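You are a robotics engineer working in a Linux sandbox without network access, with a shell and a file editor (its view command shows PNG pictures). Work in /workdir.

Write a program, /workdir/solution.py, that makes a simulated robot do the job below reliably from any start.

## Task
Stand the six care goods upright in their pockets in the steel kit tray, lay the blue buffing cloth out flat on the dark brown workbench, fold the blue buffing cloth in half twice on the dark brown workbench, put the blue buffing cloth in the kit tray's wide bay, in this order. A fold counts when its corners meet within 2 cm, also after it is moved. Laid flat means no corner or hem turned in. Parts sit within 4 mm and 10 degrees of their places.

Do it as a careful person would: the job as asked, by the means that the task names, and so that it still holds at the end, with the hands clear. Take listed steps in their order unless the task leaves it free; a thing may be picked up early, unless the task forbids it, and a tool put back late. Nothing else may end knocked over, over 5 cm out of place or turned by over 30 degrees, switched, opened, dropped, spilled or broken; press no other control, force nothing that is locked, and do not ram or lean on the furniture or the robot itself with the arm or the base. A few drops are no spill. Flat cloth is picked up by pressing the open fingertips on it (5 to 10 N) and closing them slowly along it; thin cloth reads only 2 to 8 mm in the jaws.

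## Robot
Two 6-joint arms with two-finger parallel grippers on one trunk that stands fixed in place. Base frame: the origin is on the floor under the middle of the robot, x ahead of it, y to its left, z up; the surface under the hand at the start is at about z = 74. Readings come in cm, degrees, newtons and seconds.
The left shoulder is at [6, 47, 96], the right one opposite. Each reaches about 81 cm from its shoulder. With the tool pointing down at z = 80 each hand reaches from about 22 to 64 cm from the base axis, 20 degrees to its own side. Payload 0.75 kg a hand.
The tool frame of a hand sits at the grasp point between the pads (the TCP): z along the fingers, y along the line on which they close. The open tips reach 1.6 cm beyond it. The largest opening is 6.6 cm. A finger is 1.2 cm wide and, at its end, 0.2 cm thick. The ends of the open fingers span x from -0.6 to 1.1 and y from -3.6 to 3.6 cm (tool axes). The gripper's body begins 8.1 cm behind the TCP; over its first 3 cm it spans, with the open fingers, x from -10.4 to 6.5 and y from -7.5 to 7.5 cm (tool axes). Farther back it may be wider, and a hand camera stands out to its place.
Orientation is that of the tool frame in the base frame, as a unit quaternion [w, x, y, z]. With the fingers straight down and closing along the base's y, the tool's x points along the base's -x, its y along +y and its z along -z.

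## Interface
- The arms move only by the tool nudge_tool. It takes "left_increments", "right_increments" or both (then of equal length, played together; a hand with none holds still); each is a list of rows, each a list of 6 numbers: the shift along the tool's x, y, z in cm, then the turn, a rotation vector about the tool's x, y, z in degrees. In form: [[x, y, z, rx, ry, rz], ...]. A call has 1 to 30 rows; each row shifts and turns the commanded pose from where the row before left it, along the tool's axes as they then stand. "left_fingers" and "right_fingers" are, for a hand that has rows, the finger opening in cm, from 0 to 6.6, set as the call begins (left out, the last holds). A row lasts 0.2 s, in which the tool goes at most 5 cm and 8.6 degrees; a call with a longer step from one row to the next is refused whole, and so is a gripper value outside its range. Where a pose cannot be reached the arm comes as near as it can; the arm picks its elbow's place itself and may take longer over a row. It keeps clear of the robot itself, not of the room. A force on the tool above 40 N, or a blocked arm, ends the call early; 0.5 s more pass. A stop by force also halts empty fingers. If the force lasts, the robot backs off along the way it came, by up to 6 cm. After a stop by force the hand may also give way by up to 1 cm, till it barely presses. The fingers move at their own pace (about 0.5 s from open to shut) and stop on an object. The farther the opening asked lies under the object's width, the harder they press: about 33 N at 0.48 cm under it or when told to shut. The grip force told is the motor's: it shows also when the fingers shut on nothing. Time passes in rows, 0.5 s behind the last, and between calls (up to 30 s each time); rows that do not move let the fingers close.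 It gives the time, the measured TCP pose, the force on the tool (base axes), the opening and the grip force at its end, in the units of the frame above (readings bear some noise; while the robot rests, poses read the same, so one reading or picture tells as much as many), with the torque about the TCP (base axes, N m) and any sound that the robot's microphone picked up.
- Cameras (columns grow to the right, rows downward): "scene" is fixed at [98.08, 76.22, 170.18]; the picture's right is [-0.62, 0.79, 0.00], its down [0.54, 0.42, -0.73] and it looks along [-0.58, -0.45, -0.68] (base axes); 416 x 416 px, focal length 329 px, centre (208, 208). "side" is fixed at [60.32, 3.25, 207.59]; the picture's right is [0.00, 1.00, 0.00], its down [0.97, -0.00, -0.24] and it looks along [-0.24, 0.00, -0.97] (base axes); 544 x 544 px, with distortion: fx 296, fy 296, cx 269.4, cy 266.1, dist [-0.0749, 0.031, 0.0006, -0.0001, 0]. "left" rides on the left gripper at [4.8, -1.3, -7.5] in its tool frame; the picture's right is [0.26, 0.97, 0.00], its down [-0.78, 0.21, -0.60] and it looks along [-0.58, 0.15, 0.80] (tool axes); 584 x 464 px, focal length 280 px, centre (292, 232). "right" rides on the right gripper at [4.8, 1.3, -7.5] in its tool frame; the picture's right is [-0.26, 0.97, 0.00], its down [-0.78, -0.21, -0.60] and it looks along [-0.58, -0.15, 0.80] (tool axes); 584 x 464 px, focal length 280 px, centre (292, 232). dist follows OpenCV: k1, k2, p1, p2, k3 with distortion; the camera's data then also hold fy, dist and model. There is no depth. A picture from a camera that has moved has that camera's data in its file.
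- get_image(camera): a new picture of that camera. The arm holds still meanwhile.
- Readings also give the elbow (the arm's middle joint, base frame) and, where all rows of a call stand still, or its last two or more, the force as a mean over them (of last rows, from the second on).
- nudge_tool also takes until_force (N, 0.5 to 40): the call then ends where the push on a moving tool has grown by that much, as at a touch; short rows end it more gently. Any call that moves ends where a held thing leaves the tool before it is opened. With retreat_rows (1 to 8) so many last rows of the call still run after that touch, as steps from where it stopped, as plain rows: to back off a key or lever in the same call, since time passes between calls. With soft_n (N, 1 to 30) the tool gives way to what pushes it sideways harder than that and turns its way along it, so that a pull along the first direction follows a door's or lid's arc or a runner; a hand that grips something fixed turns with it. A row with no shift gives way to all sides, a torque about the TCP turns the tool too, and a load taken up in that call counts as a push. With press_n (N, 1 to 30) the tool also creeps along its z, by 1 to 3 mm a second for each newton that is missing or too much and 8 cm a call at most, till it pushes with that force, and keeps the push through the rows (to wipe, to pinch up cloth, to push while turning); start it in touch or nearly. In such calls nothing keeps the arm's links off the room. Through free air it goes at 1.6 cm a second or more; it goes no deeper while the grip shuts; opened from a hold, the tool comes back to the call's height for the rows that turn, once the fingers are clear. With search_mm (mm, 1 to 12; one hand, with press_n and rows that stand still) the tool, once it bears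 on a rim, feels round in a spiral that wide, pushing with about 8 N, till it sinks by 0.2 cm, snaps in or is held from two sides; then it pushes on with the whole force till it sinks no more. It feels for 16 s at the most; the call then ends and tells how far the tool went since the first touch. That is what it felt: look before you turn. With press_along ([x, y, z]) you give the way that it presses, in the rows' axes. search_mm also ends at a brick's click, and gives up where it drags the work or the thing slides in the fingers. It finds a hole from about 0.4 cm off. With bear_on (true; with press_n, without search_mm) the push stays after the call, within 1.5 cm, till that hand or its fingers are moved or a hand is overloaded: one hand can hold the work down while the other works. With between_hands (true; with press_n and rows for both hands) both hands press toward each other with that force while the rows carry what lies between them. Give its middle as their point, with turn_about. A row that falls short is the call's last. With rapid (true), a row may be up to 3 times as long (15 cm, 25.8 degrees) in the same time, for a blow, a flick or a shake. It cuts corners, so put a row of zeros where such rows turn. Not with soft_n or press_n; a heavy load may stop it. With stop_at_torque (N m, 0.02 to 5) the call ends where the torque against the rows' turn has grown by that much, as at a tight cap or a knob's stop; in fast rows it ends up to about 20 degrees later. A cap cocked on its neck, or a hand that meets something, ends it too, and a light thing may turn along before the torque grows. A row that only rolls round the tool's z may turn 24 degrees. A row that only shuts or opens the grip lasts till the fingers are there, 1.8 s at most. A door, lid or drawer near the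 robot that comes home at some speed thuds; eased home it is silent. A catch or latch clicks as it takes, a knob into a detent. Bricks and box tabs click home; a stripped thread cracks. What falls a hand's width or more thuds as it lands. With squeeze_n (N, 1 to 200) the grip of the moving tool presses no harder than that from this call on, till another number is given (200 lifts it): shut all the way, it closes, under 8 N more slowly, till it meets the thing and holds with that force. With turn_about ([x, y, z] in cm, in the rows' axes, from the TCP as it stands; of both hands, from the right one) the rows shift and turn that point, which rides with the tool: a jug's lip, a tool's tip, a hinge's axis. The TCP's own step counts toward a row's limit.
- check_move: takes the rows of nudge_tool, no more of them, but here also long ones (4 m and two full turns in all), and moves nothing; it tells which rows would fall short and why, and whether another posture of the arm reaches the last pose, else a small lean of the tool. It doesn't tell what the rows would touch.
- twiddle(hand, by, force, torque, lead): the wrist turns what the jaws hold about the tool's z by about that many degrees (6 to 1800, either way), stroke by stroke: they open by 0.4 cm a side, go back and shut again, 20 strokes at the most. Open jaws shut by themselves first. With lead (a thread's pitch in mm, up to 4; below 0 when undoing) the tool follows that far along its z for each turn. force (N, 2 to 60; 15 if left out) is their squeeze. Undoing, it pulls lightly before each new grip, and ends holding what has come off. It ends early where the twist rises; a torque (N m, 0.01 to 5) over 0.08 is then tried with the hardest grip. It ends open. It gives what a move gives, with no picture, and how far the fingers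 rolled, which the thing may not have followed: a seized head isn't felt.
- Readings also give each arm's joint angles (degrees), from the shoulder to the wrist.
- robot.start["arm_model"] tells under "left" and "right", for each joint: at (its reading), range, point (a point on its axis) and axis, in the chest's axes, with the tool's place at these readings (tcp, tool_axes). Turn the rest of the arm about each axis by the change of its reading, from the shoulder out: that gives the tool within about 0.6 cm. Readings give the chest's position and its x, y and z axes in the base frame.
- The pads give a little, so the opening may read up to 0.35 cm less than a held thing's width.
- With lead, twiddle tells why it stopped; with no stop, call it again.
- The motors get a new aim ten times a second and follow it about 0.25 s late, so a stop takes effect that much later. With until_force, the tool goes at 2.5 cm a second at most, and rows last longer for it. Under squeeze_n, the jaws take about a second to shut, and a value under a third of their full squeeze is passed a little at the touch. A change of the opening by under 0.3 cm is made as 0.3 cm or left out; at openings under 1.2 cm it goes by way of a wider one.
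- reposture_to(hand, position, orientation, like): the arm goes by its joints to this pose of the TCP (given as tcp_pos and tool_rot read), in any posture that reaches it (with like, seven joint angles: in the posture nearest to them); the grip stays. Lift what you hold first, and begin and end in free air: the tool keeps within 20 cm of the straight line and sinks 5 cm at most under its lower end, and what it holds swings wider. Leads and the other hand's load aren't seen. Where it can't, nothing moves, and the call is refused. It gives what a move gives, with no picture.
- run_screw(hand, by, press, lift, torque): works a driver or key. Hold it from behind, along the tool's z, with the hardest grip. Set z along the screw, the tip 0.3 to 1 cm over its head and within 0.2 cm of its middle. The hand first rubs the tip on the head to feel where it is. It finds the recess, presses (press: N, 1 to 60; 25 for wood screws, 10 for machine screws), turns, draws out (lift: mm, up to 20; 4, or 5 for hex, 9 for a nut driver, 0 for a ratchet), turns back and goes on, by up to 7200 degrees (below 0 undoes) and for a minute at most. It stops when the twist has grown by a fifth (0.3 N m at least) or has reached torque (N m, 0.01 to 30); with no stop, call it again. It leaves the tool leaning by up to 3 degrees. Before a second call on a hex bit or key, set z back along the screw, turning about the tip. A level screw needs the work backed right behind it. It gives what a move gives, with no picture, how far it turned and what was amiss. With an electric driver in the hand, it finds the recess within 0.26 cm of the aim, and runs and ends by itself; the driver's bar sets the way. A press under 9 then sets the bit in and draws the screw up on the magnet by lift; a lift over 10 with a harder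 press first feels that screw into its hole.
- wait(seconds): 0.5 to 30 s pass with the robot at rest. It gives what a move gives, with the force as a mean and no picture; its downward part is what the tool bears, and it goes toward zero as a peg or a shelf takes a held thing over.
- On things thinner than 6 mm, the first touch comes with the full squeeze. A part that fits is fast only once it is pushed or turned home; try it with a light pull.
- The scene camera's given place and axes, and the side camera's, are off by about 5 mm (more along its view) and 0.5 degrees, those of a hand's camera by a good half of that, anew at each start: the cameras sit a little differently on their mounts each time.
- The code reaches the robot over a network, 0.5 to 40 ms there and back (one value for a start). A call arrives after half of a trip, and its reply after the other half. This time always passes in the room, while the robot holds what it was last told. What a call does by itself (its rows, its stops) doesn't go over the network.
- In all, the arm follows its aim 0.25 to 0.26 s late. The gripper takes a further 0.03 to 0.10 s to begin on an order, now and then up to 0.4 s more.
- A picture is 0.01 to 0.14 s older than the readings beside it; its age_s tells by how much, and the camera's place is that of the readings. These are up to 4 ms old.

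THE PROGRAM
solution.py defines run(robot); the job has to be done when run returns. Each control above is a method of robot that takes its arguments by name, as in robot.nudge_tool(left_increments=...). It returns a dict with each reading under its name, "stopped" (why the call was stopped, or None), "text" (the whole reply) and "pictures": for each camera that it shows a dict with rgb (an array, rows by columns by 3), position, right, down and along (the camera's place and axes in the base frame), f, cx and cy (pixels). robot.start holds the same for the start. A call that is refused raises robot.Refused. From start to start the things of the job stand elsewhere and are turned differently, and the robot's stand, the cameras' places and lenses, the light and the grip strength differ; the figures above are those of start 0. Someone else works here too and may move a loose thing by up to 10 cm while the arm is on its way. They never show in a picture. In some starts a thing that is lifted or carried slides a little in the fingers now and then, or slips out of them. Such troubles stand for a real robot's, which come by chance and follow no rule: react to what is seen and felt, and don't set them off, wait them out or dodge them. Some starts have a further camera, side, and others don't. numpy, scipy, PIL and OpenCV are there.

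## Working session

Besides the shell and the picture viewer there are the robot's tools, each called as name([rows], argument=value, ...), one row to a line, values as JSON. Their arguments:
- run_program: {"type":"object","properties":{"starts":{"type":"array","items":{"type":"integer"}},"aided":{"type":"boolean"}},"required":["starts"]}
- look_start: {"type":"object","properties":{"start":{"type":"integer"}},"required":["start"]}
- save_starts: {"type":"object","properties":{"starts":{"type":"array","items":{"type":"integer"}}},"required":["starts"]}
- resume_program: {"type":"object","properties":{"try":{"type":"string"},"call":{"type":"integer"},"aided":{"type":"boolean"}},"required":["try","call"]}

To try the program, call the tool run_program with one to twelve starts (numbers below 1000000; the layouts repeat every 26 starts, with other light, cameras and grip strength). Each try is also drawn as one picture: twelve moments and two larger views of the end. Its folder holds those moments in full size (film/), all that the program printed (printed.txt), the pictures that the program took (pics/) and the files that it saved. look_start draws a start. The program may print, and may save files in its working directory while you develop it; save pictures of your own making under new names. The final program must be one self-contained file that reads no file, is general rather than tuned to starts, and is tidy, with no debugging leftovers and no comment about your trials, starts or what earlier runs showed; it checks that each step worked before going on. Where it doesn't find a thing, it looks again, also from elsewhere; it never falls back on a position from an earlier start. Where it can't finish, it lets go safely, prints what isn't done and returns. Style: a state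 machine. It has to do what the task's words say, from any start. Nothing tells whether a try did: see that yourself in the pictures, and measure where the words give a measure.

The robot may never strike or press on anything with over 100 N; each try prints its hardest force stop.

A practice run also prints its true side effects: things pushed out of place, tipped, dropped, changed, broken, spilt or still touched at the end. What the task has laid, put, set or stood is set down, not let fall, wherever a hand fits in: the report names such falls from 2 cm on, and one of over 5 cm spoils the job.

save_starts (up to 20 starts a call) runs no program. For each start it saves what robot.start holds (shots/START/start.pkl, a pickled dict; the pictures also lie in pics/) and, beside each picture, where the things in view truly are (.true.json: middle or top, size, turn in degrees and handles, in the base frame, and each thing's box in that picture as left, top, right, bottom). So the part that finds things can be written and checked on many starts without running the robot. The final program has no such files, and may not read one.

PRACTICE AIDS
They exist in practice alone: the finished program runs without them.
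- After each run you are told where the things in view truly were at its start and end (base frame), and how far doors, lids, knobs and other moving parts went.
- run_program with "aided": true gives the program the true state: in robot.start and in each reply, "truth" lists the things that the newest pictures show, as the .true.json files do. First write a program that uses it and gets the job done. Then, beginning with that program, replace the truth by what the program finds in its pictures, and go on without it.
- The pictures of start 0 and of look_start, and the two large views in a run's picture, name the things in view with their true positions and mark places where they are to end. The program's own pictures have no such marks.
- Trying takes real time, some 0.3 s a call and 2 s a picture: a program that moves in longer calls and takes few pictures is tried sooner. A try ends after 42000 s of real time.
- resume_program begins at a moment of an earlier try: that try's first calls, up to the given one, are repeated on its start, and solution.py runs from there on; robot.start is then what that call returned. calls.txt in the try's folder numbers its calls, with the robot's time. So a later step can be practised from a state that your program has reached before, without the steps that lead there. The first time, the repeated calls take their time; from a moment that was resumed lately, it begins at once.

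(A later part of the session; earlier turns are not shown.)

```bash
cd /workdir && cat src/i_lay.py src/g_sheet.py
```

```text
# ---------------------------------------------------------------- where and how to lay the cloth

def slant(arm, points, ahead=None):
    """Roughly the sine of the lean with which a hand reaches points on the bench, leaning outward or along `ahead`."""
    reach = points[..., :2] - arm.shoulder[:2]
    distance = np.linalg.norm(reach, axis=-1)
    along = distance if ahead is None else np.abs((reach * ahead[..., :2]).sum(-1))
    spare = 55.0 ** 2 - distance ** 2 + along ** 2
    return np.maximum(along - np.sqrt(np.abs(spare)) * np.sign(spare), 0) / 21.6


class Berths:
    """The places and headings at which a shape might be laid on the bench, each with its cost.

    In a berth's frame y runs along the shape, to the left, and the hands lay it along x, moving the `way` given by a sign."""

    def __init__(self, world, depth, length, hang, yaw=0.0):
        grid = np.meshgrid(np.arange(28, 62, 1.5), np.arange(-40, 36, 1.5), yaw + np.arange(-36, 37, 6.0), (1, -1), (7.5, 4.0))
        self.x, self.y, self.yaw, self.way, self.drag = (values.ravel() for values in grid)
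        self.world, self.depth, self.hang = world, depth, hang
        self.ahead = np.column_stack([np.cos(np.radians(self.yaw)), np.sin(np.radians(self.yaw))])
        self.left = self.ahead[:, ::-1] * (-1, 1)
        self.end = self.way * (depth / 2 - 1.6)
        self.start = self.end - self.way * (hang + self.drag)
        self.cost = ((self.yaw - yaw) / 40) ** 2 + (7.5 - self.drag) / 3
        across = np.linspace(-length / 2, length / 2, 9)
        room = np.min([on_chart(world.room, self.at(x, y)) for x in np.linspace(-depth / 2, depth / 2, 5) for y in across], 0)
        self.cost += 0.4 * over(3.5, room) ** 2 + 1e3 * (room < 0.8)
        self.keep_clear([self.start - 2 * self.way], across, 2.0)
        for place in world.cramped:
            self.cost += 2 * np.exp(-(np.hypot(self.x - place[0], self.y - place[1]) / 4) ** 2)

    def at(self, x, y):
        return np.column_stack([self.x, self.y]) + self.ahead * np.reshape(x, (-1, 1)) + self.left * np.reshape(y, (-1, 1))

    def keep_clear(self, xs, ys, margin):
        """Charge for points that come near to what stands on the bench."""
        gap = np.min([on_chart(self.world.to_any, self.at(x, y)) for x in xs for y in ys], 0)
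        self.cost += 0.5 * over(margin + 1.5, gap) ** 2 + 1e3 * (gap < margin - 1.5)

    def mind_bin(self, x, y):
        """Charge for a hand at a point whose body may come near to the bin."""
        self.cost += 0.25 * over(12.5, on_chart(self.world.to_bin, self.at(x, y))) ** 2

    def reach(self, arm, x, y, weight, ahead=None):
        """The cost of a hand's coming to a point."""
        points = self.at(x, y)
        sine = slant(arm, points, ahead)
        near = over(25.5, points[:, 0]) + over(26, np.linalg.norm(points - arm.shoulder[:2], axis=1))
        return weight * sine ** 2 + 100 * over(sine, 0.72) + near * min(weight, 4) / 4

    def carried_by(self, arms, span, weight):
        for arm in arms:
            y = arm.sign * span / 2
            self.cost += self.reach(arm, self.start, y, 1.0) + self.reach(arm, self.end, y, weight)
            self.mind_bin(self.end, y)

    def best(self, cost=0.0, count=14):
        """The cheapest berths that differ from each other."""
        cost = self.cost + cost
        for _ in range(count):
            i = cost.argmin()
            if cost[i] > 200:
                return
            frame = Pose(vec(self.x[i], self.y[i], BENCH), about_z(self.yaw[i]))
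            yield Lay(frame, self.way[i], self.start[i], self.end[i], self.hang, cost[i])
            near = np.hypot(self.x - self.x[i], self.y - self.y[i]) + np.abs(self.yaw - self.yaw[i]) / 4 < 2.9
            cost = np.where(near & (self.way == self.way[i]), np.inf, cost)


class Lay(collections.namedtuple("Lay", "frame way start end hang cost")):
    """The hanging cloth is lowered along a slope, so that its lower edge lands first and trails."""

    SHARES = (0.1, 0.25, 0.5, 0.75, 0.9, 1.0)

    def station(self, carry, x, height, span):
        spin = wrap(heading(self.frame.R[:, 1] if len(carry.arms) > 1 else self.way * self.frame.R[:, 0]) - heading(carry.line))
        return vec(*self.frame.apply((x, 0, height)), spin, span)

    def lifting(self, carry, span):
        start = self.station(carry, self.start, self.hang + 3.5, span)
        between = carry.station + (start - carry.station) * vec(0.25, 0.25, 0.7, 0.25, 0.0)
        return [carry.station + vec(0, 0, 4, 0, 0), between, start]

    def lowering(self, carry, span):
        return [self.station(carry, self.start + share * (self.end - self.start), 1.2 + (self.hang - 1.2) * (1 - share ** 1.3), span)
                for share in self.SHARES]

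    def ironing(self, carry, span):
        """For each hand, the pinch with which it lands, sweeping its corner out, and the one at which its parted fingers end."""
        strokes, ahead = [], self.way * self.frame.R[:, 0]
        station = self.lowering(carry, span)[-2]
        for held, tip in zip(carry.pinches, carry.tips(station)):
            outward, onward = (unit(tip - station[:3]), 2.3 * ahead) if len(carry.arms) > 1 else (ahead, 0)
            landed = Pinch(held.world, held.arm, tip - SWEEP * outward + onward, held.yaw + station[3])
            strokes.append((landed, landed.shifted(SWEEP * outward + landed.sideways(outward) * SPREAD / 2 + 2.2 * ahead)))
        return strokes


def pinches_near(world, sheet, arm, place, hem):
    """The best few pinches near a place on the outline that have both fingertips on the cloth, with their costs.

    Fingers that close along the `hem` leave the least of it to turn over."""
    centres = place + box_points(*[np.arange(-8, 8, 0.25)] * 2, (0,))
    distances, found = np.linalg.norm(centres - place, axis=1), {90: [], -90: []}
    for askew in np.arange(-90, 90, 22.5):
        closing = about_z(askew) @ hem
        inside = np.min([on_chart(sheet.depth, centres + side * closing) for side in (-SPREAD / 2 - 0.7, 0, SPREAD / 2 + 0.7)], 0)
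        far = distances + 100 * (inside < 1.1)
        for facing in found:
            pinch = Pinch(world, arm, centres[far.argmin()], heading(closing) + facing)
            found[facing].append((pinch.cost + far.min() / 2 + abs(askew) / 60, pinch))
    cost = lambda entry: entry[0]
    return sorted([entry for own in found.values() for entry in sorted(own, key=cost)[:2] if cost(entry) < 50], key=cost)


def pinch_pairs(options, count=8):
    """The best pairs of pinches, from two lists with costs, at which the arms keep clear of each other."""
    pairs = sorted(itertools.product(*options), key=lambda pair: pair[0][0] + pair[1][0])
    apart = lambda a, b: min(arms_apart({a.arm: first, b.arm: second}) for first, second in
                             ((a.joints, b.joints), (a.lookout_joints, b.joints), (a.joints, b.lookout_joints)))
    return itertools.islice(((a, b) for (_, a), (_, b) in pairs if apart(a, b) > 2.5), count)


def folding_pinches(world, arm, middle, frame):
    """The pinches, with their costs, that a hand can make at the middle of the flat cloth's short hem."""
    pinches = [Pinch(world, arm, middle - 2 * arm.sign * frame.R[:, 1], heading(frame.R[:, 0]) + facing, 25.0) for facing in (-90, 90)]
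    return [(pinch.cost, pinch) for pinch in pinches if np.isfinite(pinch.cost)]


def long_hems(sheet):
    """Pairs of the outline's tips that may end a long hem that lies on top, with how doubtful each is, the likeliest first."""
    found = []
    for a, b in itertools.combinations(sheet.tips(), 2):
        flaws = [tip.flaw + min(min(angle_between(leg, unit(other.place - tip.place)) for leg in tip.legs) / 30, 1)
                 for tip, other in ((a, b), (b, a))]
        shortfall = LENGTH - norm(a.place - b.place)
        doubt = 0.6 * sum(flaws) + min(flaws) + max((shortfall / 4.5) ** 2, -shortfall) + 6 * (1 - sheet.alignment(a.place, b.place))
        found.append((doubt, a.place, b.place))
    return sorted(found, key=lambda entry: entry[0])


def far_ends(sheet):
    """The two points of the outline that are the farthest apart."""
    distances = spatial.distance.cdist(sheet.outline, sheet.outline)
    return [sheet.outline[i] for i in np.unravel_index(distances.argmax(), distances.shape)]


Spreading = collections.namedtuple("Spreading", "ends carry lay least most")


def plan_spreading(world, arms, sheet, ends, is_hem):
    """How to take the cloth at two ends, stretch it and lay it down again, or None.

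    Held by a diagonal, its other two corners then show. Held by a long hem it lies flat, if it keeps the same face up."""
    left, right = arms
    berths = Berths(world, WIDTH, LENGTH, 26.0) if is_hem else Berths(world, 23.5, 47.0, 22.0)
    berths.carried_by(arms, 31.5 if is_hem else 39.0, 3.0)
    if is_hem:
        berths.cost += sum(berths.reach(arm, 0, arm.sign * 17.4, 6.0, berths.left) for arm in arms)
        berths.mind_bin(0, -17.4)
    else:
        berths.cost += np.min([berths.reach(arm, -berths.way * 9.5, arm.sign * 5, 4.0) for arm in arms], 0)
    foldable = lambda lay: not is_hem or all(folding_pinches(world, arm, lay.frame.apply((0, arm.sign * y, 0)), lay.frame)
                                             for arm in arms for y in (LENGTH / 2 - 1, LENGTH / 2 + 1))
    for ends in sorted((ends, ends[::-1]), key=lambda pair: sum(norm(end - arm.shoulder) ** 2 for end, arm in zip(pair, arms))):
        hem = unit(ends[0] - ends[1])
        leading = np.sign((ends[0] - sheet.outline.mean(0)) @ np.cross(hem, UP))
        for pinches in pinch_pairs([pinches_near(world, sheet, arm, end, hem) for arm, end in zip(arms, ends)]):
            carry = Carry(pinches)
            least, most = (carry.station[4] - 5.0, LENGTH - 5.5) if is_hem else (max(carry.station[4] - 5.0, 24.0), 43.0)
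            lays = berths.best(1e3 * (berths.way != leading), 40) if is_hem else berths.best(7.0 * (berths.way < 0), 16)
            for lay in itertools.islice(filter(foldable, lays), 12):
                if all(pinch.joints is not None for stroke in lay.ironing(carry, most - 3) for pinch in stroke if is_hem) \
                        and all(carry.passable(world, lay.lifting(carry, least) + lay.lowering(carry, span)) for span in (least, most)):
                    return Spreading(ends, carry, lay, least, most)
    return None


def plan_pulling(world, arms, sheet, places):
    """How one hand can take the cloth near one of the places and draw it out long across the bench, or None."""
    berths = Berths(world, 40.0, 22.0, 35.0, 90.0)
    berths.cost += sum(berths.reach(arm, 19 * arm.sign, 0, 4.0) for arm in arms)
    berths.mind_bin(-19, 0)
    for place in places:
        near = sheet.outline[np.linalg.norm(sheet.outline - place, axis=1) < 10]
        inward = unit(near.mean(0) - place + 0.02 * (sheet.outline.mean(0) - place))
        spin = wrap(berths.yaw + 90 * (1 + berths.way) - heading(inward))
        for arm in sorted(arms, key=lambda arm: norm(place - arm.shoulder)):
            cost = berths.reach(arm, berths.start, 0, 1.0) + berths.reach(arm, berths.end, 0, 6.0, berths.left)
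            for _, pinch in pinches_near(world, sheet, arm, place, inward)[:3]:
                carry = Carry([pinch], pinch.point + 20 * inward)
                for lay in berths.best(cost + np.abs(spin) / 120, 8):
                    if carry.passable(world, high_lifting(carry, lay) + lay.lowering(carry, 0)):
                        return Spreading([place], carry, lay, 0, 0)
    return None


def high_lifting(carry, lay):
    """Stations that lift the cloth straight up before they take it anywhere."""
    start = lay.station(carry, lay.start, lay.hang + 3, 0)
    return [carry.station + vec(0, 0, lay.hang + 6, 0, 0), start + vec(0, 0, 5, 0, 0), start]


def face_grips(world, arm, corner, inward, side, inset, slide=0.0):
    """The face grips at a corner that a hand has reach and room for, each with its joints when it has shut."""
    for askew, facing in itertools.product((0, 10, -10, 20, -20, 30, -30), (90 * arm.sign, -90 * arm.sign)):
        grip = FaceGrip(world, arm, corner, inward, side, inset, slide, facing, askew)
        joints = grip.joints_when_shut()
        if joints is not None:
            yield grip, joints


def folding_over(grip, corner):
    """The poses that roll a strip's gripped end over and draw it, low enough for its wings to stand, onto the corner at the other end."""
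    along = unit(corner - grip.corner)
    side = unit(grip.side - along * (grip.side @ along))
    half = norm(corner - grip.corner) / 2
    crease, run = corner - grip.inset * side - half * along, half - grip.DEPTH - 0.5
    stations = ((-0.92, 3.0, 38), (-0.76, 5.2, 5), (-0.46, 5.5, -25), (0, 5.0, -22), (0.44, 4.7, -22), (0.82, 3.7, -22), (0.97, 2.6, -27), (1, 1.2, -40))
    return [grip.pose(crease + share * run * along + height * UP + 0.6 * min(share + 1, 1) * side, roll) for share, height, roll in stations]


def leaving(grip, tool, outward):
    """The poses in which the opened fingers leave a hem that they have laid down."""
    tip = tool.apply(FINGERTIP) + 3.5 * outward
    return [grip.pose(tip + 1.4 * UP, -28), grip.pose(tip + 9 * UP, -10)]


def plan_second_fold(world, arm, corners, side, inset=7.6):
    """The grip and the poses with which the right hand folds a strip from one open corner onto the other, or None."""
    for grip, joints in face_grips(world, arm, corners[0], unit(corners[1] - corners[0]), side, inset):
        poses = folding_over(grip, corners[1])
        if abs(grip.askew) <= 10 and passage(world, joints, [[pose] for pose in poses + leaving(grip, poses[-1], grip.inward)]):
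            return grip
    return None


def plan_first_fold(world, arms, sheet):
    """How to take the flat cloth by the middles of its short hems and lay it down as a strip, or None."""
    left, right = arms
    frame = sheet.rectangle()[0]
    middles = [(sheet.corner(1, arm.sign)[0] + sheet.corner(-1, arm.sign)[0]) / 2 for arm in arms]
    options = [folding_pinches(world, arm, middle, frame) for arm, middle in zip(arms, middles)]
    berths = Berths(world, WIDTH / 2, LENGTH, 14.5)
    berths.carried_by(arms, LENGTH - 4, 6.0)
    end, hem = LENGTH / 2, -berths.way * WIDTH / 4
    wrist = lambda arm, x, y: np.linalg.norm(berths.at(x, y) - arm.shoulder[:2], axis=1)
    berths.cost += 0.15 * over(wrist(right, 0, end + 8.5), 55.5) ** 2 + 0.15 * over(wrist(right, 0, -end - 17), 53) ** 2
    berths.cost += 0.05 * over(wrist(left, hem * 0.3, end + 13), 52) ** 2 + berths.reach(left, hem * 0.3, end - 1.4, 3.0, berths.left)
    berths.cost += 1.5 * (berths.way < 0) + 3 * (berths.drag < 7)
    for sign, offset in ((1, 0.3 * hem), (-1, 0 * hem)):
        berths.keep_clear([offset + x for x in (-6.5, 2, 10.4)], (sign * (end + 10), sign * (end + 15.5)), 1.5)
    for pinches in pinch_pairs(options):
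        carry = Carry(pinches)
        for lay in berths.best(count=20):
            side = -lay.way * lay.frame.R[:, 0]
            corners = [lay.frame.apply((0, y, 0)) + side * WIDTH / 4 for y in (-end, end)]
            span = carry.station[4]
            if carry.passable(world, lay.lifting(carry, span) + lay.lowering(carry, span)) \
                    and plan_second_fold(world, right, corners, side) \
                    and any(face_grips(world, left, corners[1], -lay.frame.R[:, 1], side, 5.0)):
                return middles, carry, lay
    return None


def stowing(world, grip, size, way):
    """The poses that carry the folded cloth from its grip to above the tray's bay, and those that lay it in."""
    along = way * world.tray.R[:, 1]
    spin = wrap(heading(along) - heading(grip.inward))
    side = about_z(spin) @ grip.side
    end = world.tray.apply((BAY, 0, FLOOR)) - (size[1] / 2 - 3.0) * along + (size[0] / 2 - grip.inset + grip.slide - 0.3) * side
    run = 17 * unit(along - V.get("diag", 0.45) * side)
    hang, high = size[1] - 1.0, grip.hem + grip.slide * grip.side - 2 * grip.inward + 29 * UP
    carrying = [grip.pose(high - 24 * UP + 2 * grip.inward, 48), grip.pose(high - 15 * UP, 45), grip.pose(high, 35)]
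    carrying += [grip.pose(high + share * flat(end + run - high), 35 * (1 - share), share * spin) for share in np.linspace(0, 1, 7)[1:]]
    laying = [grip.pose(end + run + (hang + 2) * UP, 0, spin)]
    laying += [grip.pose(end + (1 - share) * run + (1.5 + (hang - 1.5) * (1 - share ** 1.3)) * UP, 0, spin) for share in Lay.SHARES]
    return carrying, laying, [grip.pose(end - 1.5 * along + 3.5 * UP, 0, spin), grip.pose(end - 2 * along + 12 * UP, 0, spin)]


def plan_stowing_cloth(world, arm, corner, inward, side, size, inset, slide):
    """The grip with which the left hand takes the folded cloth and the way that it lies in the bay, or None."""
    for grip, joints in face_grips(world, arm, corner, inward, side, inset, slide):
        for way in sorted((1, -1), key=lambda way: -way * world.tray.R[:, 1] @ inward):
            if passage(world, joints, [[pose] for pose in sum(stowing(world, grip, size, way), [])]):
                return grip, way
    return None


# ---------------------------------------------------------------- seeing the cloth

LENGTH, WIDTH = 38.8, 29.3
CLOTH_POINTS = BENCH_CHART.points(BENCH + 0.2)


def over(values, limit):
    return np.maximum(values - limit, 0)


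def angle_between(a, b):
    return np.degrees(np.arccos(np.clip(a @ b, -1, 1)))


def flat(point):
    return vec(point[0], point[1], 0.0)


def on_bench(point):
    return vec(point[0], point[1], BENCH)


def disk(radius):
    size = 2 * int(round(radius / BENCH_CHART.cell)) + 1
    return cv2.getStructuringElement(cv2.MORPH_ELLIPSE, (size, size))


def sharpness(view, points, steepest=0.68):
    """How well a view shows points on the bench: 0 where it does not, or only at a slant."""
    distance = np.linalg.norm(points - view.pose.p, axis=-1)
    steep = (view.pose.p[2] - points[..., 2]) / distance
    return np.where(view.shows(view.project(points)) & (steep > steepest), steep ** 3 / distance, 0)


def cloth_chart(view):
    """How much each cell of the bench's chart looks like the cloth, blue or white amid blue, in a view."""
    tint = view.tint - view.bench_tint.astype(np.float32)
    blueness = tint[..., 1] - tint[..., 0]
    blue_or_white = np.clip(np.minimum((blueness + 0.3 * tint[..., 2] - 0.42) / 0.3, (blueness - 0.12) / 0.1) + 0.5, 0, 1)
    pixels = view.project(CLOTH_POINTS)
    blue = cv2.morphologyEx((sample(view.likeness("blue"), pixels) > 0.5).astype(np.uint8), cv2.MORPH_OPEN, disk(0.2))
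    return sample(blue_or_white, pixels) * cv2.dilate(blue, disk(1.4))


def weave_chart(view):
    """For each cell, a complex number whose angle is four times the heading of the cloth's white lines there."""
    blueness = cv2.GaussianBlur(sample(view.tint[..., 1] - view.tint[..., 0], view.project(CLOTH_POINTS)), (0, 0), 1.2)
    slope = np.gradient(blueness, axis=1) + 1j * np.gradient(blueness, axis=0)
    return ndimage.uniform_filter(slope ** 4 / (np.abs(slope) ** 2 + 1e-9), 7)


def white_line(view, point, along):
    """The shift from a point to the white line that runs by it in the given direction; none if no line shows."""
    across, steps = np.cross(UP, along), np.arange(-2.3, 2.31, 0.1)
    points = point + 0.2 * UP + steps[:, None, None] * across + np.arange(-1, 2.5, 0.2)[:, None] * along
    redness = np.median(sample(view.tint[..., 0] - view.tint[..., 1], view.project(points)), axis=1)
    peak = over(redness - np.median(redness), 0.5 * (redness.max() - np.median(redness))) * (np.abs(steps - steps[redness.argmax()]) < 0.7)
    P('  line %.2f at %.2f' % (redness.max() - np.median(redness), peak @ steps / (peak.sum() + 1e-9)))
    return across * (peak @ steps / peak.sum() if peak.max() > 0.08 else 0.0)


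Tip = collections.namedtuple("Tip", "place legs flaw")


class Sheet:
    """The cloth as views of the bench show it, each place taken from the view that shows it best."""

    def __init__(self, world):
        self.bench = world.surface()
        self.likeness, self.sharpness = np.zeros((2, *BENCH_CHART.shape), np.float32)
        self.mask, self.weave = np.zeros(BENCH_CHART.shape, np.uint8), np.zeros(BENCH_CHART.shape, complex)
        self.area, self.outline, self.depth = 0.0, None, None

    def add(self, view):
        likeness, shown = cloth_chart(view), sharpness(view, CLOTH_POINTS)
        better = shown > self.sharpness
        self.likeness[better], self.sharpness[better] = likeness[better], shown[better]
        self.weave[better] = weave_chart(view)[better]
        mask = cv2.morphologyEx((cv2.GaussianBlur(self.likeness, (0, 0), 0.7) > 0.5).astype(np.uint8), cv2.MORPH_OPEN, disk(0.4))
        pieces, count = ndimage.label(mask)
        sizes = ndimage.sum(self.bench, pieces, range(1, count + 1)) * BENCH_CHART.cell ** 2
        if count and sizes.max() > 8:
            self.mask = ndimage.binary_fill_holes(pieces == 1 + sizes.argmax()).astype(np.uint8)
            contour = cv2.findContours(self.mask, cv2.RETR_EXTERNAL, cv2.CHAIN_APPROX_NONE)[0][0][:, 0]
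            self.outline = np.column_stack([BENCH_CHART.places(contour), np.full(len(contour), BENCH)])
            self.area = self.mask.sum() * BENCH_CHART.cell ** 2
            self.depth = distance_chart(self.mask == 0) - distance_chart(self.mask == 1)

    def unseen(self):
        """Points to which the cloth may go on beyond what the views show."""
        return CLOTH_POINTS[(cv2.dilate(self.mask, disk(1.0)) > 0) & (self.sharpness == 0)]

    def rectangle(self):
        """The least rectangle round the cloth: a frame with y along its long side, toward the left, and its size."""
        (x, y), size, angle = cv2.minAreaRect(self.outline[:, :2].astype(np.float32))
        return Pose(vec(x, y, BENCH), about_z(wrap(angle + 90 * (size[0] > size[1]), 180))), np.sort(size)

    def corner(self, far, left):
        """Where the cloth's edges meet at a corner of its rectangle, given by signs, and how far it stays from there."""
        frame, size = self.rectangle()
        points = frame.local(self.outline)[:, :2] * (far, left)
        gaps = np.linalg.norm(points - size / 2, axis=1)
        corner = np.percentile(points[gaps < gaps.min() + 4.5], 85, axis=0)
        return frame.apply(np.append(corner * (far, left), 0)), np.linalg.norm(points - corner, axis=1).min()

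    def strays(self, size):
        """How far at the most the outline strays from a rectangle of that size: by its corners' places, and by cuts and dents."""
        signs = np.array([(1, 1), (1, -1), (-1, -1), (-1, 1)])
        corners, cuts = zip(*[self.corner(*sign) for sign in signs])
        seen, ideal = (points @ (1, 1j) for points in (np.array(corners)[:, :2], signs * (size + 0.6) / 2))
        fitted = seen.mean() + ideal * np.exp(1j * np.angle(np.vdot(ideal, seen - seen.mean())))
        dents = -on_chart(self.depth, np.linspace(corners, np.roll(corners, 1, axis=0), 60))
        return np.abs(seen - fitted).max(), max(*cuts, dents.max())

    def tips(self):
        """The outline's convex corners, each with the directions of its two legs and how unlike a true corner it is."""
        ring = np.vstack([self.outline, self.outline[:1]])
        run = np.append(0, np.cumsum(np.linalg.norm(np.diff(ring, axis=0), axis=1)))
        steps = np.arange(0, run[-1], 0.2)
        at = lambda shift: np.column_stack([np.interp(steps + shift, run, ring[:, i], period=run[-1]) for i in range(3)])
        bulge = on_chart(self.depth, (at(-2.5) + at(2.5)) / 2) > 0
        bulge = bulge * np.linalg.norm((at(-2.5) + at(2.5)) / 2 - at(0), axis=1)
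        found = np.flatnonzero((bulge == ndimage.maximum_filter1d(bulge, 21, mode="wrap")) & (bulge > 0.6))
        legs = [[unit(at(5 * side)[i] - at(side)[i]) for side in (-1, 1)] for i in found]
        return [Tip(at(0)[i], pair, min(abs(angle_between(*pair) - 90) / 30, 1) + min(over(1.35, bulge[i]) / 0.5, 1))
                for i, pair in zip(found, legs)]

    def alignment(self, start, end, parts=4):
        """How well the white lines on the cloth's side of a line follow it, from -1 to 1: they do along a hem that lies on top."""
        inward = unit(np.cross(end - start, UP))
        inward *= np.sign(inward @ (self.outline.mean(0) - start))
        points = np.linspace(start, end, 160)[:, None] + np.arange(0, 6, 0.25)[:, None] * inward
        weave = (on_chart(self.weave, points) * (on_chart(self.depth, points) > 1.2)).reshape(parts, -1)
        return np.mean((weave.sum(1) * np.exp(-4j * np.radians(heading(end - start)))).real / (np.abs(weave).sum(1) + 1e-3))

    def true_corners(self):
        """The places of the outline's tips, those first that are square and lie along the white lines."""
        doubt = lambda tip: tip.flaw - sum(self.alignment(tip.place, tip.place + 9 * leg, 1) for leg in tip.legs)
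        return [tip.place for tip in sorted(self.tips(), key=doubt)]

    def offset(self, view, point, radius):
        """How far from where it was charted a closer view shows the cloth round a point, or None if it differs."""
        likeness, shown = cloth_chart(view), sharpness(view, CLOTH_POINTS, 0.4)
        column, row = np.round(BENCH_CHART.cells(point)).astype(int)
        half, reach = int(radius / BENCH_CHART.cell), 20
        around = lambda chart, size: cv2.getRectSubPix(np.float32(chart), (2 * size + 1,) * 2, (float(column), float(row)))
        weight = around(shown > 0, half) * disk(half * BENCH_CHART.cell)
        misfit = cv2.matchTemplate(around(self.likeness, half + reach), around(likeness, half), cv2.TM_SQDIFF, mask=weight)
        shifts = np.stack(np.meshgrid(*[np.arange(-reach, reach + 1)] * 2), -1) * BENCH_CHART.cell
        misfit = misfit * BENCH_CHART.cell ** 2 + 0.3 * np.linalg.norm(shifts, axis=2)
        share = np.exp((misfit.min() - misfit) / 0.3)
        shift = (shifts * share[..., None]).sum((0, 1)) / share.sum()
        cloth = (around(likeness, half) * weight).sum() * BENCH_CHART.cell ** 2
        P('  offset', -shift, 'misfit %.1f cloth %.0f' % (misfit.min(), cloth))
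        return flat(-shift) if misfit.min() < 2 + radius and norm(shift) < 3.6 and cloth > 6 else None
```

```bash
cd /workdir && cat src/dev3.py && cat wv.py sh.py cl.sh sm.sh ed.py
```

```text
import pickle, time
LOG=[]; OUT=open('out.txt','w'); T0=time.time(); WHY=collections.Counter()
np.set_printoptions(linewidth=200,suppress=True,precision=2,legacy='1.25')
class Spy:
    def __init__(s,r): s.r=r; s.start=r.start; s.Refused=r.Refused; s.clock=r.start.get('clock',0); s.truth=r.start.get('truth'); s.n=0; s.last=r.start; s.aided='truth' in r.start; SPY.append(s)
    def __getattr__(s,name):
        def call(**k):
            try: r=getattr(s.r,name)(**k)
            except s.Refused as e: P('REFUSED',name,str(e)[:200]); s.n+=1; raise
            s.n+=1; s.clock=r.get('clock',s.clock); s.truth=r.get('truth',s.truth); s.aided|='truth' in r
            if 'clock' in r: s.last=r
            extra={k:v for k,v in r.items() if k not in ('text','pictures','truth','stopped','clock','chest position','chest axes') and not k.startswith(('left_','right_')) and 'joints allow' not in k and 'stops so far' not in k}
            if extra and name!='get_image': P('EXTRA',name,str(extra)[:400])
            if r.get('stopped'): P('STOPPED',name,r['stopped'])
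            return r
        return call
V={}; SPY=[]; JOBS=[]; GAUGE=[np.zeros(3)]
def P(*a): print('[%d %.0fs]'%(SPY[0].n,SPY[0].clock),*a,file=OUT,flush=True)
def true(name): return [t for t in (SPY[0].truth or []) if name in t['name']]
def CLOTH(tag,grip=None):
    if not SPY[0].aided: return
    cams=JOBS[0].body.fixed_cameras
    if grip is not None: JOBS[0].body.look(grip.arm); LOG[-1]['tag']=tag; cams=[None]+cams
    if tag=='decide': cams=[None]+cams
    TRUTH.clear()
    for cam in cams:
        if cam: SPY[0].get_image(camera=cam)
        if true('blue'): break
    else: return P('TRUE',tag,'not seen')
    t=true('blue')[0]; tr=true('steel kit tray')
    if tr: GAUGE[0]=flat(JOBS[0].world.tray.p-tr[0]['centre'])
    c=np.array(t['own_corners'])+GAUGE[0]; d=np.sort(spatial.distance.pdist(c)); h=np.sort(spatial.distance.pdist(c[:,:2]))
    TRUTH[:]=[d,t]
    if grip is None: P('TRUE',tag,'open',t['lies_open'],'top',t['top_z'],(c-BENCH*UP).round(1).tolist(),'gaps',d.round(1),'level %.1f'%h[-1])
    else: P('TRUE',tag,'in',((c-grip.hem)@grip.inward).round(1),'side',((c-grip.hem)@grip.side).round(1),'z',(c[:,2]-BENCH).round(1),'top',t['top_z'],'max %.1f'%d[-1])
VIEWS=[]; TRUTH=[]; OPT=eval('dict(%s)'%open('/workdir/opts.txt').read())
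def EXTRA(job,point):
    a=job.left; qs=list(itertools.islice(a.viewpoints(point,(26,30,34),87),30))
    for q in qs[::max(len(qs)//3,1)][:3]: job.body.travel(a,q,fingers=OPEN); job.body.look(a); LOG[-1]['tag']='bay'
_decide=ClothJob.decide
def decide(s):
    r=_decide(s); P('VERDICT',r.__name__)
    if TRUTH and OPT.get('gate'):
        d,t=TRUTH
        if r.__name__=='fold_again' and d[1]>2.3: P('GATE strip'); s.done=[]; r=s.spread
        if r.__name__=='stow' and d[-1]>2.6: P('GATE quarter'); s.done=[]; r=s.pull
    return None if OPT.get('once') and r.__name__ in('spread','pull') and s.attempts['first fold'] else r
ClothJob.decide=decide
_add=Sheet.add
def add(s,v):
    if not s.sharpness.any(): VIEWS.clear()
    VIEWS.append(v); _add(s,v)
Sheet.add=add
def SHOW(job):
    sheet=job.sheet; im=np.zeros(BENCH_CHART.shape+(3,),np.uint8); best=np.zeros(BENCH_CHART.shape)
    for v in VIEWS:
        s=sharpness(v,CLOTH_POINTS); b=s>best; im[b]=sample(v.rgb,v.project(CLOTH_POINTS))[b]; best[b]=s[b]
    im=(255*(im/255.)**0.7).astype(np.uint8)
    for t in sheet.tips(): cv2.circle(im,tuple(np.round(BENCH_CHART.cells(t.place)).astype(int).tolist()),4,(255,0,0),1)
    im=cv2.getRectSubPix(im,(260,300),tuple(map(float,BENCH_CHART.cells(sheet.outline.mean(0))))).transpose(1,0,2)[::-1,::-1]
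    cv2.imwrite('sheet_%04d.jpg'%SPY[0].n,np.ascontiguousarray(im[:,:,::-1])); P('  views',len(VIEWS))
_look=Body.look
def look(self,arm):
    v=_look(self,arm); v.n=SPY[0].n
    LOG.append(dict(n=SPY[0].n,side=arm.side,q=arm.q.copy(),pose=(v.pose.p,v.pose.R),mount=(arm.mount.p,arm.mount.R),opening=arm.opening,truth=SPY[0].truth,errors=arm.errors.copy(),tint=v.bench_tint))
    return v
Body.look=look
def dump(**k): pickle.dump(dict(log=LOG,start={a:b for a,b in SPY[0].start.items() if a!='pictures'},**k),open('log.pkl','wb'))
def bare_view(v):
    for k in ('smooth','shade','tint','tint_bounds','rgb'): v.__dict__.pop(k,None)
    v.likenesses={}; return v
class Saver(pickle.Pickler):
    def persistent_id(s,o):
        if isinstance(o,type) and globals().get(o.__name__) is o and o.__module__==Pose.__module__: return ('cls',o.__name__)
        if isinstance(o,Spy): return ('robot',)
        if isinstance(o,Kind): return ('kind',o.name)
        if isinstance(o,np.ndarray) and o.shape[:2]==(464,584) and o.dtype==np.float32: return ('none',)
class Loader(pickle.Unpickler):
    def persistent_load(s,p): return None if p[0]=='none' else globals()[p[1]] if p[0]=='cls' else SPY[0] if p[0]=='robot' else KINDS[p[1]]
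def mark(r): return [r['clock']]+list(r['left_tcp_pos'])+list(r['right_tcp_pos'])
def keep(job,state):
    import gzip
    with gzip.open('ck_%d.pkz'%SPY[0].n,'wb',1) as f:
        pickle.dump(dict(n=SPY[0].n,mark=mark(SPY[0].last),state=state),f); Saver(f).dump(job)
    P('KEPT',state)
def opener(f):
    import gzip
    return gzip.open(f,'rb') if f.endswith('z') else open(f,'rb')
def revive():
    import glob
    m=np.array(mark(SPY[0].start)); best=[]
    for f in glob.glob('/workdir/runs/*/ck_*.pk?'):
        h=pickle.load(opener(f)); d=np.abs(np.array(h['mark'])-m); best.append((d[0]*0.05+d[1:].sum(),f))
    d,f=min(best,key=lambda b:(round(b[0],2),[-ord(c) for c in b[1]]))
    with opener(f) as fh: h=pickle.load(fh); job=Loader(fh).load()
    (job.world.__dict__).setdefault('cramped',[]); job.__dict__.setdefault('holds',[]); SPY[0].n=h['n']; P('REVIVED',f,'%.2f'%d,h['state']); job.body.note(SPY[0].start)
    if d>1.0:
        for arm in job.body.arms: job.body.synchronise(arm)
    return job,h['state']
KEEP={'chart_bench','fold_once','fold_again','stow','spread'}
def drive(job,state):
    while state:
        if state.__name__ in KEEP: keep(job,state.__name__)
        if state.__name__ in('spread','pull') and time.time()-T0>OPT.get('real',1e9): return P('TIME')
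        if state.__name__=='choose' and not OPT.get('goods',1): return
        if state.__name__ in OPT.get('stop',()): return
        WHY.clear(); t=time.time()
        try: state=state()
        except Trouble as trouble: state=job.recover(state,trouble)
        if WHY: P('  why',dict(WHY))
Machine.run=drive
def variant():
    L=open('/workdir/variants.txt').read().strip().split('\n'); open('/workdir/variants.txt','w').write('\n'.join(L[1:]+L[:1])); P('VARIANT',L[0]); return eval('dict(%s)'%L[0])
def main(robot):
    if robot.start['clock']<1:
        job=Job(robot); JOBS.append(job); job.run(job.wake); state='finish'
    else:
        job,state=revive(); JOBS.append(job); V.update(variant())
        for k in V:
            if k.isupper(): setattr(FaceGrip,k,V[k])
    if isinstance(job,Job):
        job=ClothJob(job); state='chart_bench'
    job.run(getattr(job,state)); job.job.finish(); P('END',job.done,dict(job.attempts))
def run(robot):
    robot=Spy(robot)
    try: main(robot)
    except Exception:
        import traceback; P(traceback.format_exc()); print('EXC')
    P('real',time.time()-T0)
    dump()
exec(open('an.py').read())
import re
ims=[]; runs=sys.argv[1:]; N=8
for r in runs:
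    d=os.path.basename(glob.glob('runs/%s_start*'%r)[0]); L,vs=hand_views(d,lambda e:'tag' in e and not e['tag'].startswith('free')); row=[]
    for v in vs[:N]:
        im=(255*(v.rgb/255.)**0.75).astype(np.uint8); im=im[0:330,130:470] if v.e['tag']!='bay' else im[0:388,92:492]; im=cv2.resize(im,(238,231),interpolation=cv2.INTER_AREA)
        cv2.putText(im,'%s %s'%(r,v.e.get('tag','')),(3,14),0,0.5,(255,255,0),1); row.append(im)
    row=row[:N-1]+[cv2.resize(cv2.imread(f)[60:200,78:222,::-1],(238,231)) for f in sorted(glob.glob('runs/%s/sheet*'%d))[:1]]
    ims+=row+[np.zeros((231,238,3),np.uint8)]*(N-len(row))
    print(r,*[re.sub(r' +',' ',re.sub(r'\[\[.*\]\]','',l.split('] ',1)[-1])).replace('TRUE ','')[:150] for l in open('runs/%s/out.txt'%d) if any(k in l for k in('VARIANT','TRUE sh','TRUE fr','TRUE ha','TRUE do','FINAL','TROUBLE','STOPPED','Error','line ','shape'))],end='')
save('a.jpg',grid(ims,N))
exec(open('an.py').read())
import re,gzip
def P(*a): pass
WHY=collections.Counter()
class Loader(pickle.Unpickler):
    def persistent_load(s,p): return None if p[0] in('none','robot') else globals()[p[1]] if p[0]=='cls' else KINDS[p[1]]
def job_of(f):
    with (gzip.open(f) if f.endswith('z') else open(f,'rb')) as fh: pickle.load(fh); return Loader(fh).load()
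def sheets(d):
    L,vs=hand_views(d); world=job_of(sorted(glob.glob('runs/%s/ck_*.pkz'%d),key=os.path.getmtime)[-1]).world; true=None
    for l in open('runs/%s/out.txt'%d):
        m=re.match(r'\[(\d+) .*TRUE decide open (\S+) top (\S+) (\[\[.*\]\])',l)
        if m: true=(float(m[2]),float(m[3]),np.array(eval(m[4]))+BENCH*UP)
        m=re.match(r'\[(\d+) .* views (\d+)',l)
        if m:
            s=Sheet(world); s.n=int(m[1]); s.true=true; s.run=d; s.views=[v for v in vs if v.n<=s.n][-int(m[2]):]
            for v in s.views: s.add(v)
            yield s
def mosaic(sheet,r=27,k=1.3,lines=(),text=''):
    im=np.zeros(BENCH_CHART.shape+(3,),np.uint8); best=np.zeros(BENCH_CHART.shape)
    for v in sheet.views:
        s=sharpness(v,CLOTH_POINTS); b=s>best; im[b]=sample(v.rgb,v.project(CLOTH_POINTS))[b]; best[b]=s[b]
    im=(255*(im/255.)**0.7).astype(np.uint8); px=lambda p:tuple(np.round(BENCH_CHART.cells(p)).astype(int).tolist())
    for t in sheet.tips(): cv2.circle(im,px(t.place),4,(255,0,0),1)
    if sheet.true:
        for c in sheet.true[2]: cv2.circle(im,px(c),1,(255,255,0),2)
    for i,(a,b) in enumerate(lines): cv2.line(im,px(a),px(b),((0,255,0),(255,0,255))[i>0],1)
    im=cv2.getRectSubPix(im,(int(r*8),int(r*10)),tuple(map(float,BENCH_CHART.cells(sheet.rectangle()[0].p)))).transpose(1,0,2)[::-1,::-1]
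    im=cv2.resize(np.ascontiguousarray(im),None,fx=k,fy=k); cv2.putText(im,'%s/%d %s'%(sheet.run.replace('_start','.'),sheet.n,text),(2,12),0,0.42,(255,255,0)); return im
#!/bin/bash
# cl.sh RUN [pattern] [width]: cloth log
for d in runs/$1_start*; do echo "== $d"; sed -n '/KEPT chart_bench\|REVIVED/,$p' $d/out.txt | grep -E "${2:-TRUE decide|shape|VERDICT|GATE|TROUBLE|STOPPED|PULL|FINAL|END|real}" | sed 's/array//g; s/  */ /g; s/\[\[.*\]\] gaps/gaps/; s/TRUE decide //' | cut -c1-${3:-110}; done
#!/bin/bash
# summary of a run: sm.sh 012 [pattern]
for d in runs/$1_start*; do echo "== $d"; grep -E "${2:-TROUBLE|STOP|DONE|Error|REFUSED}" $d/out.txt | cut -c1-${3:-150}; done
def sub(f,a,b,n=1):
    f=f if '.' in f else __import__('glob').glob('/workdir/src/%s_*.py'%f)[0]
    s=open(f).read(); assert a in s,(f,a); open(f,'w').write(s.replace(a,b) if n==0 else s.replace(a,b,n))
def between(f,a,b,new):
    f=f if '.' in f else __import__('glob').glob('/workdir/src/%s_*.py'%f)[0]
    s=open(f).read(); i=s.index(a); j=s.index(b,i) if b else len(s); open(f,'w').write(s[:i]+new+s[j:])
```

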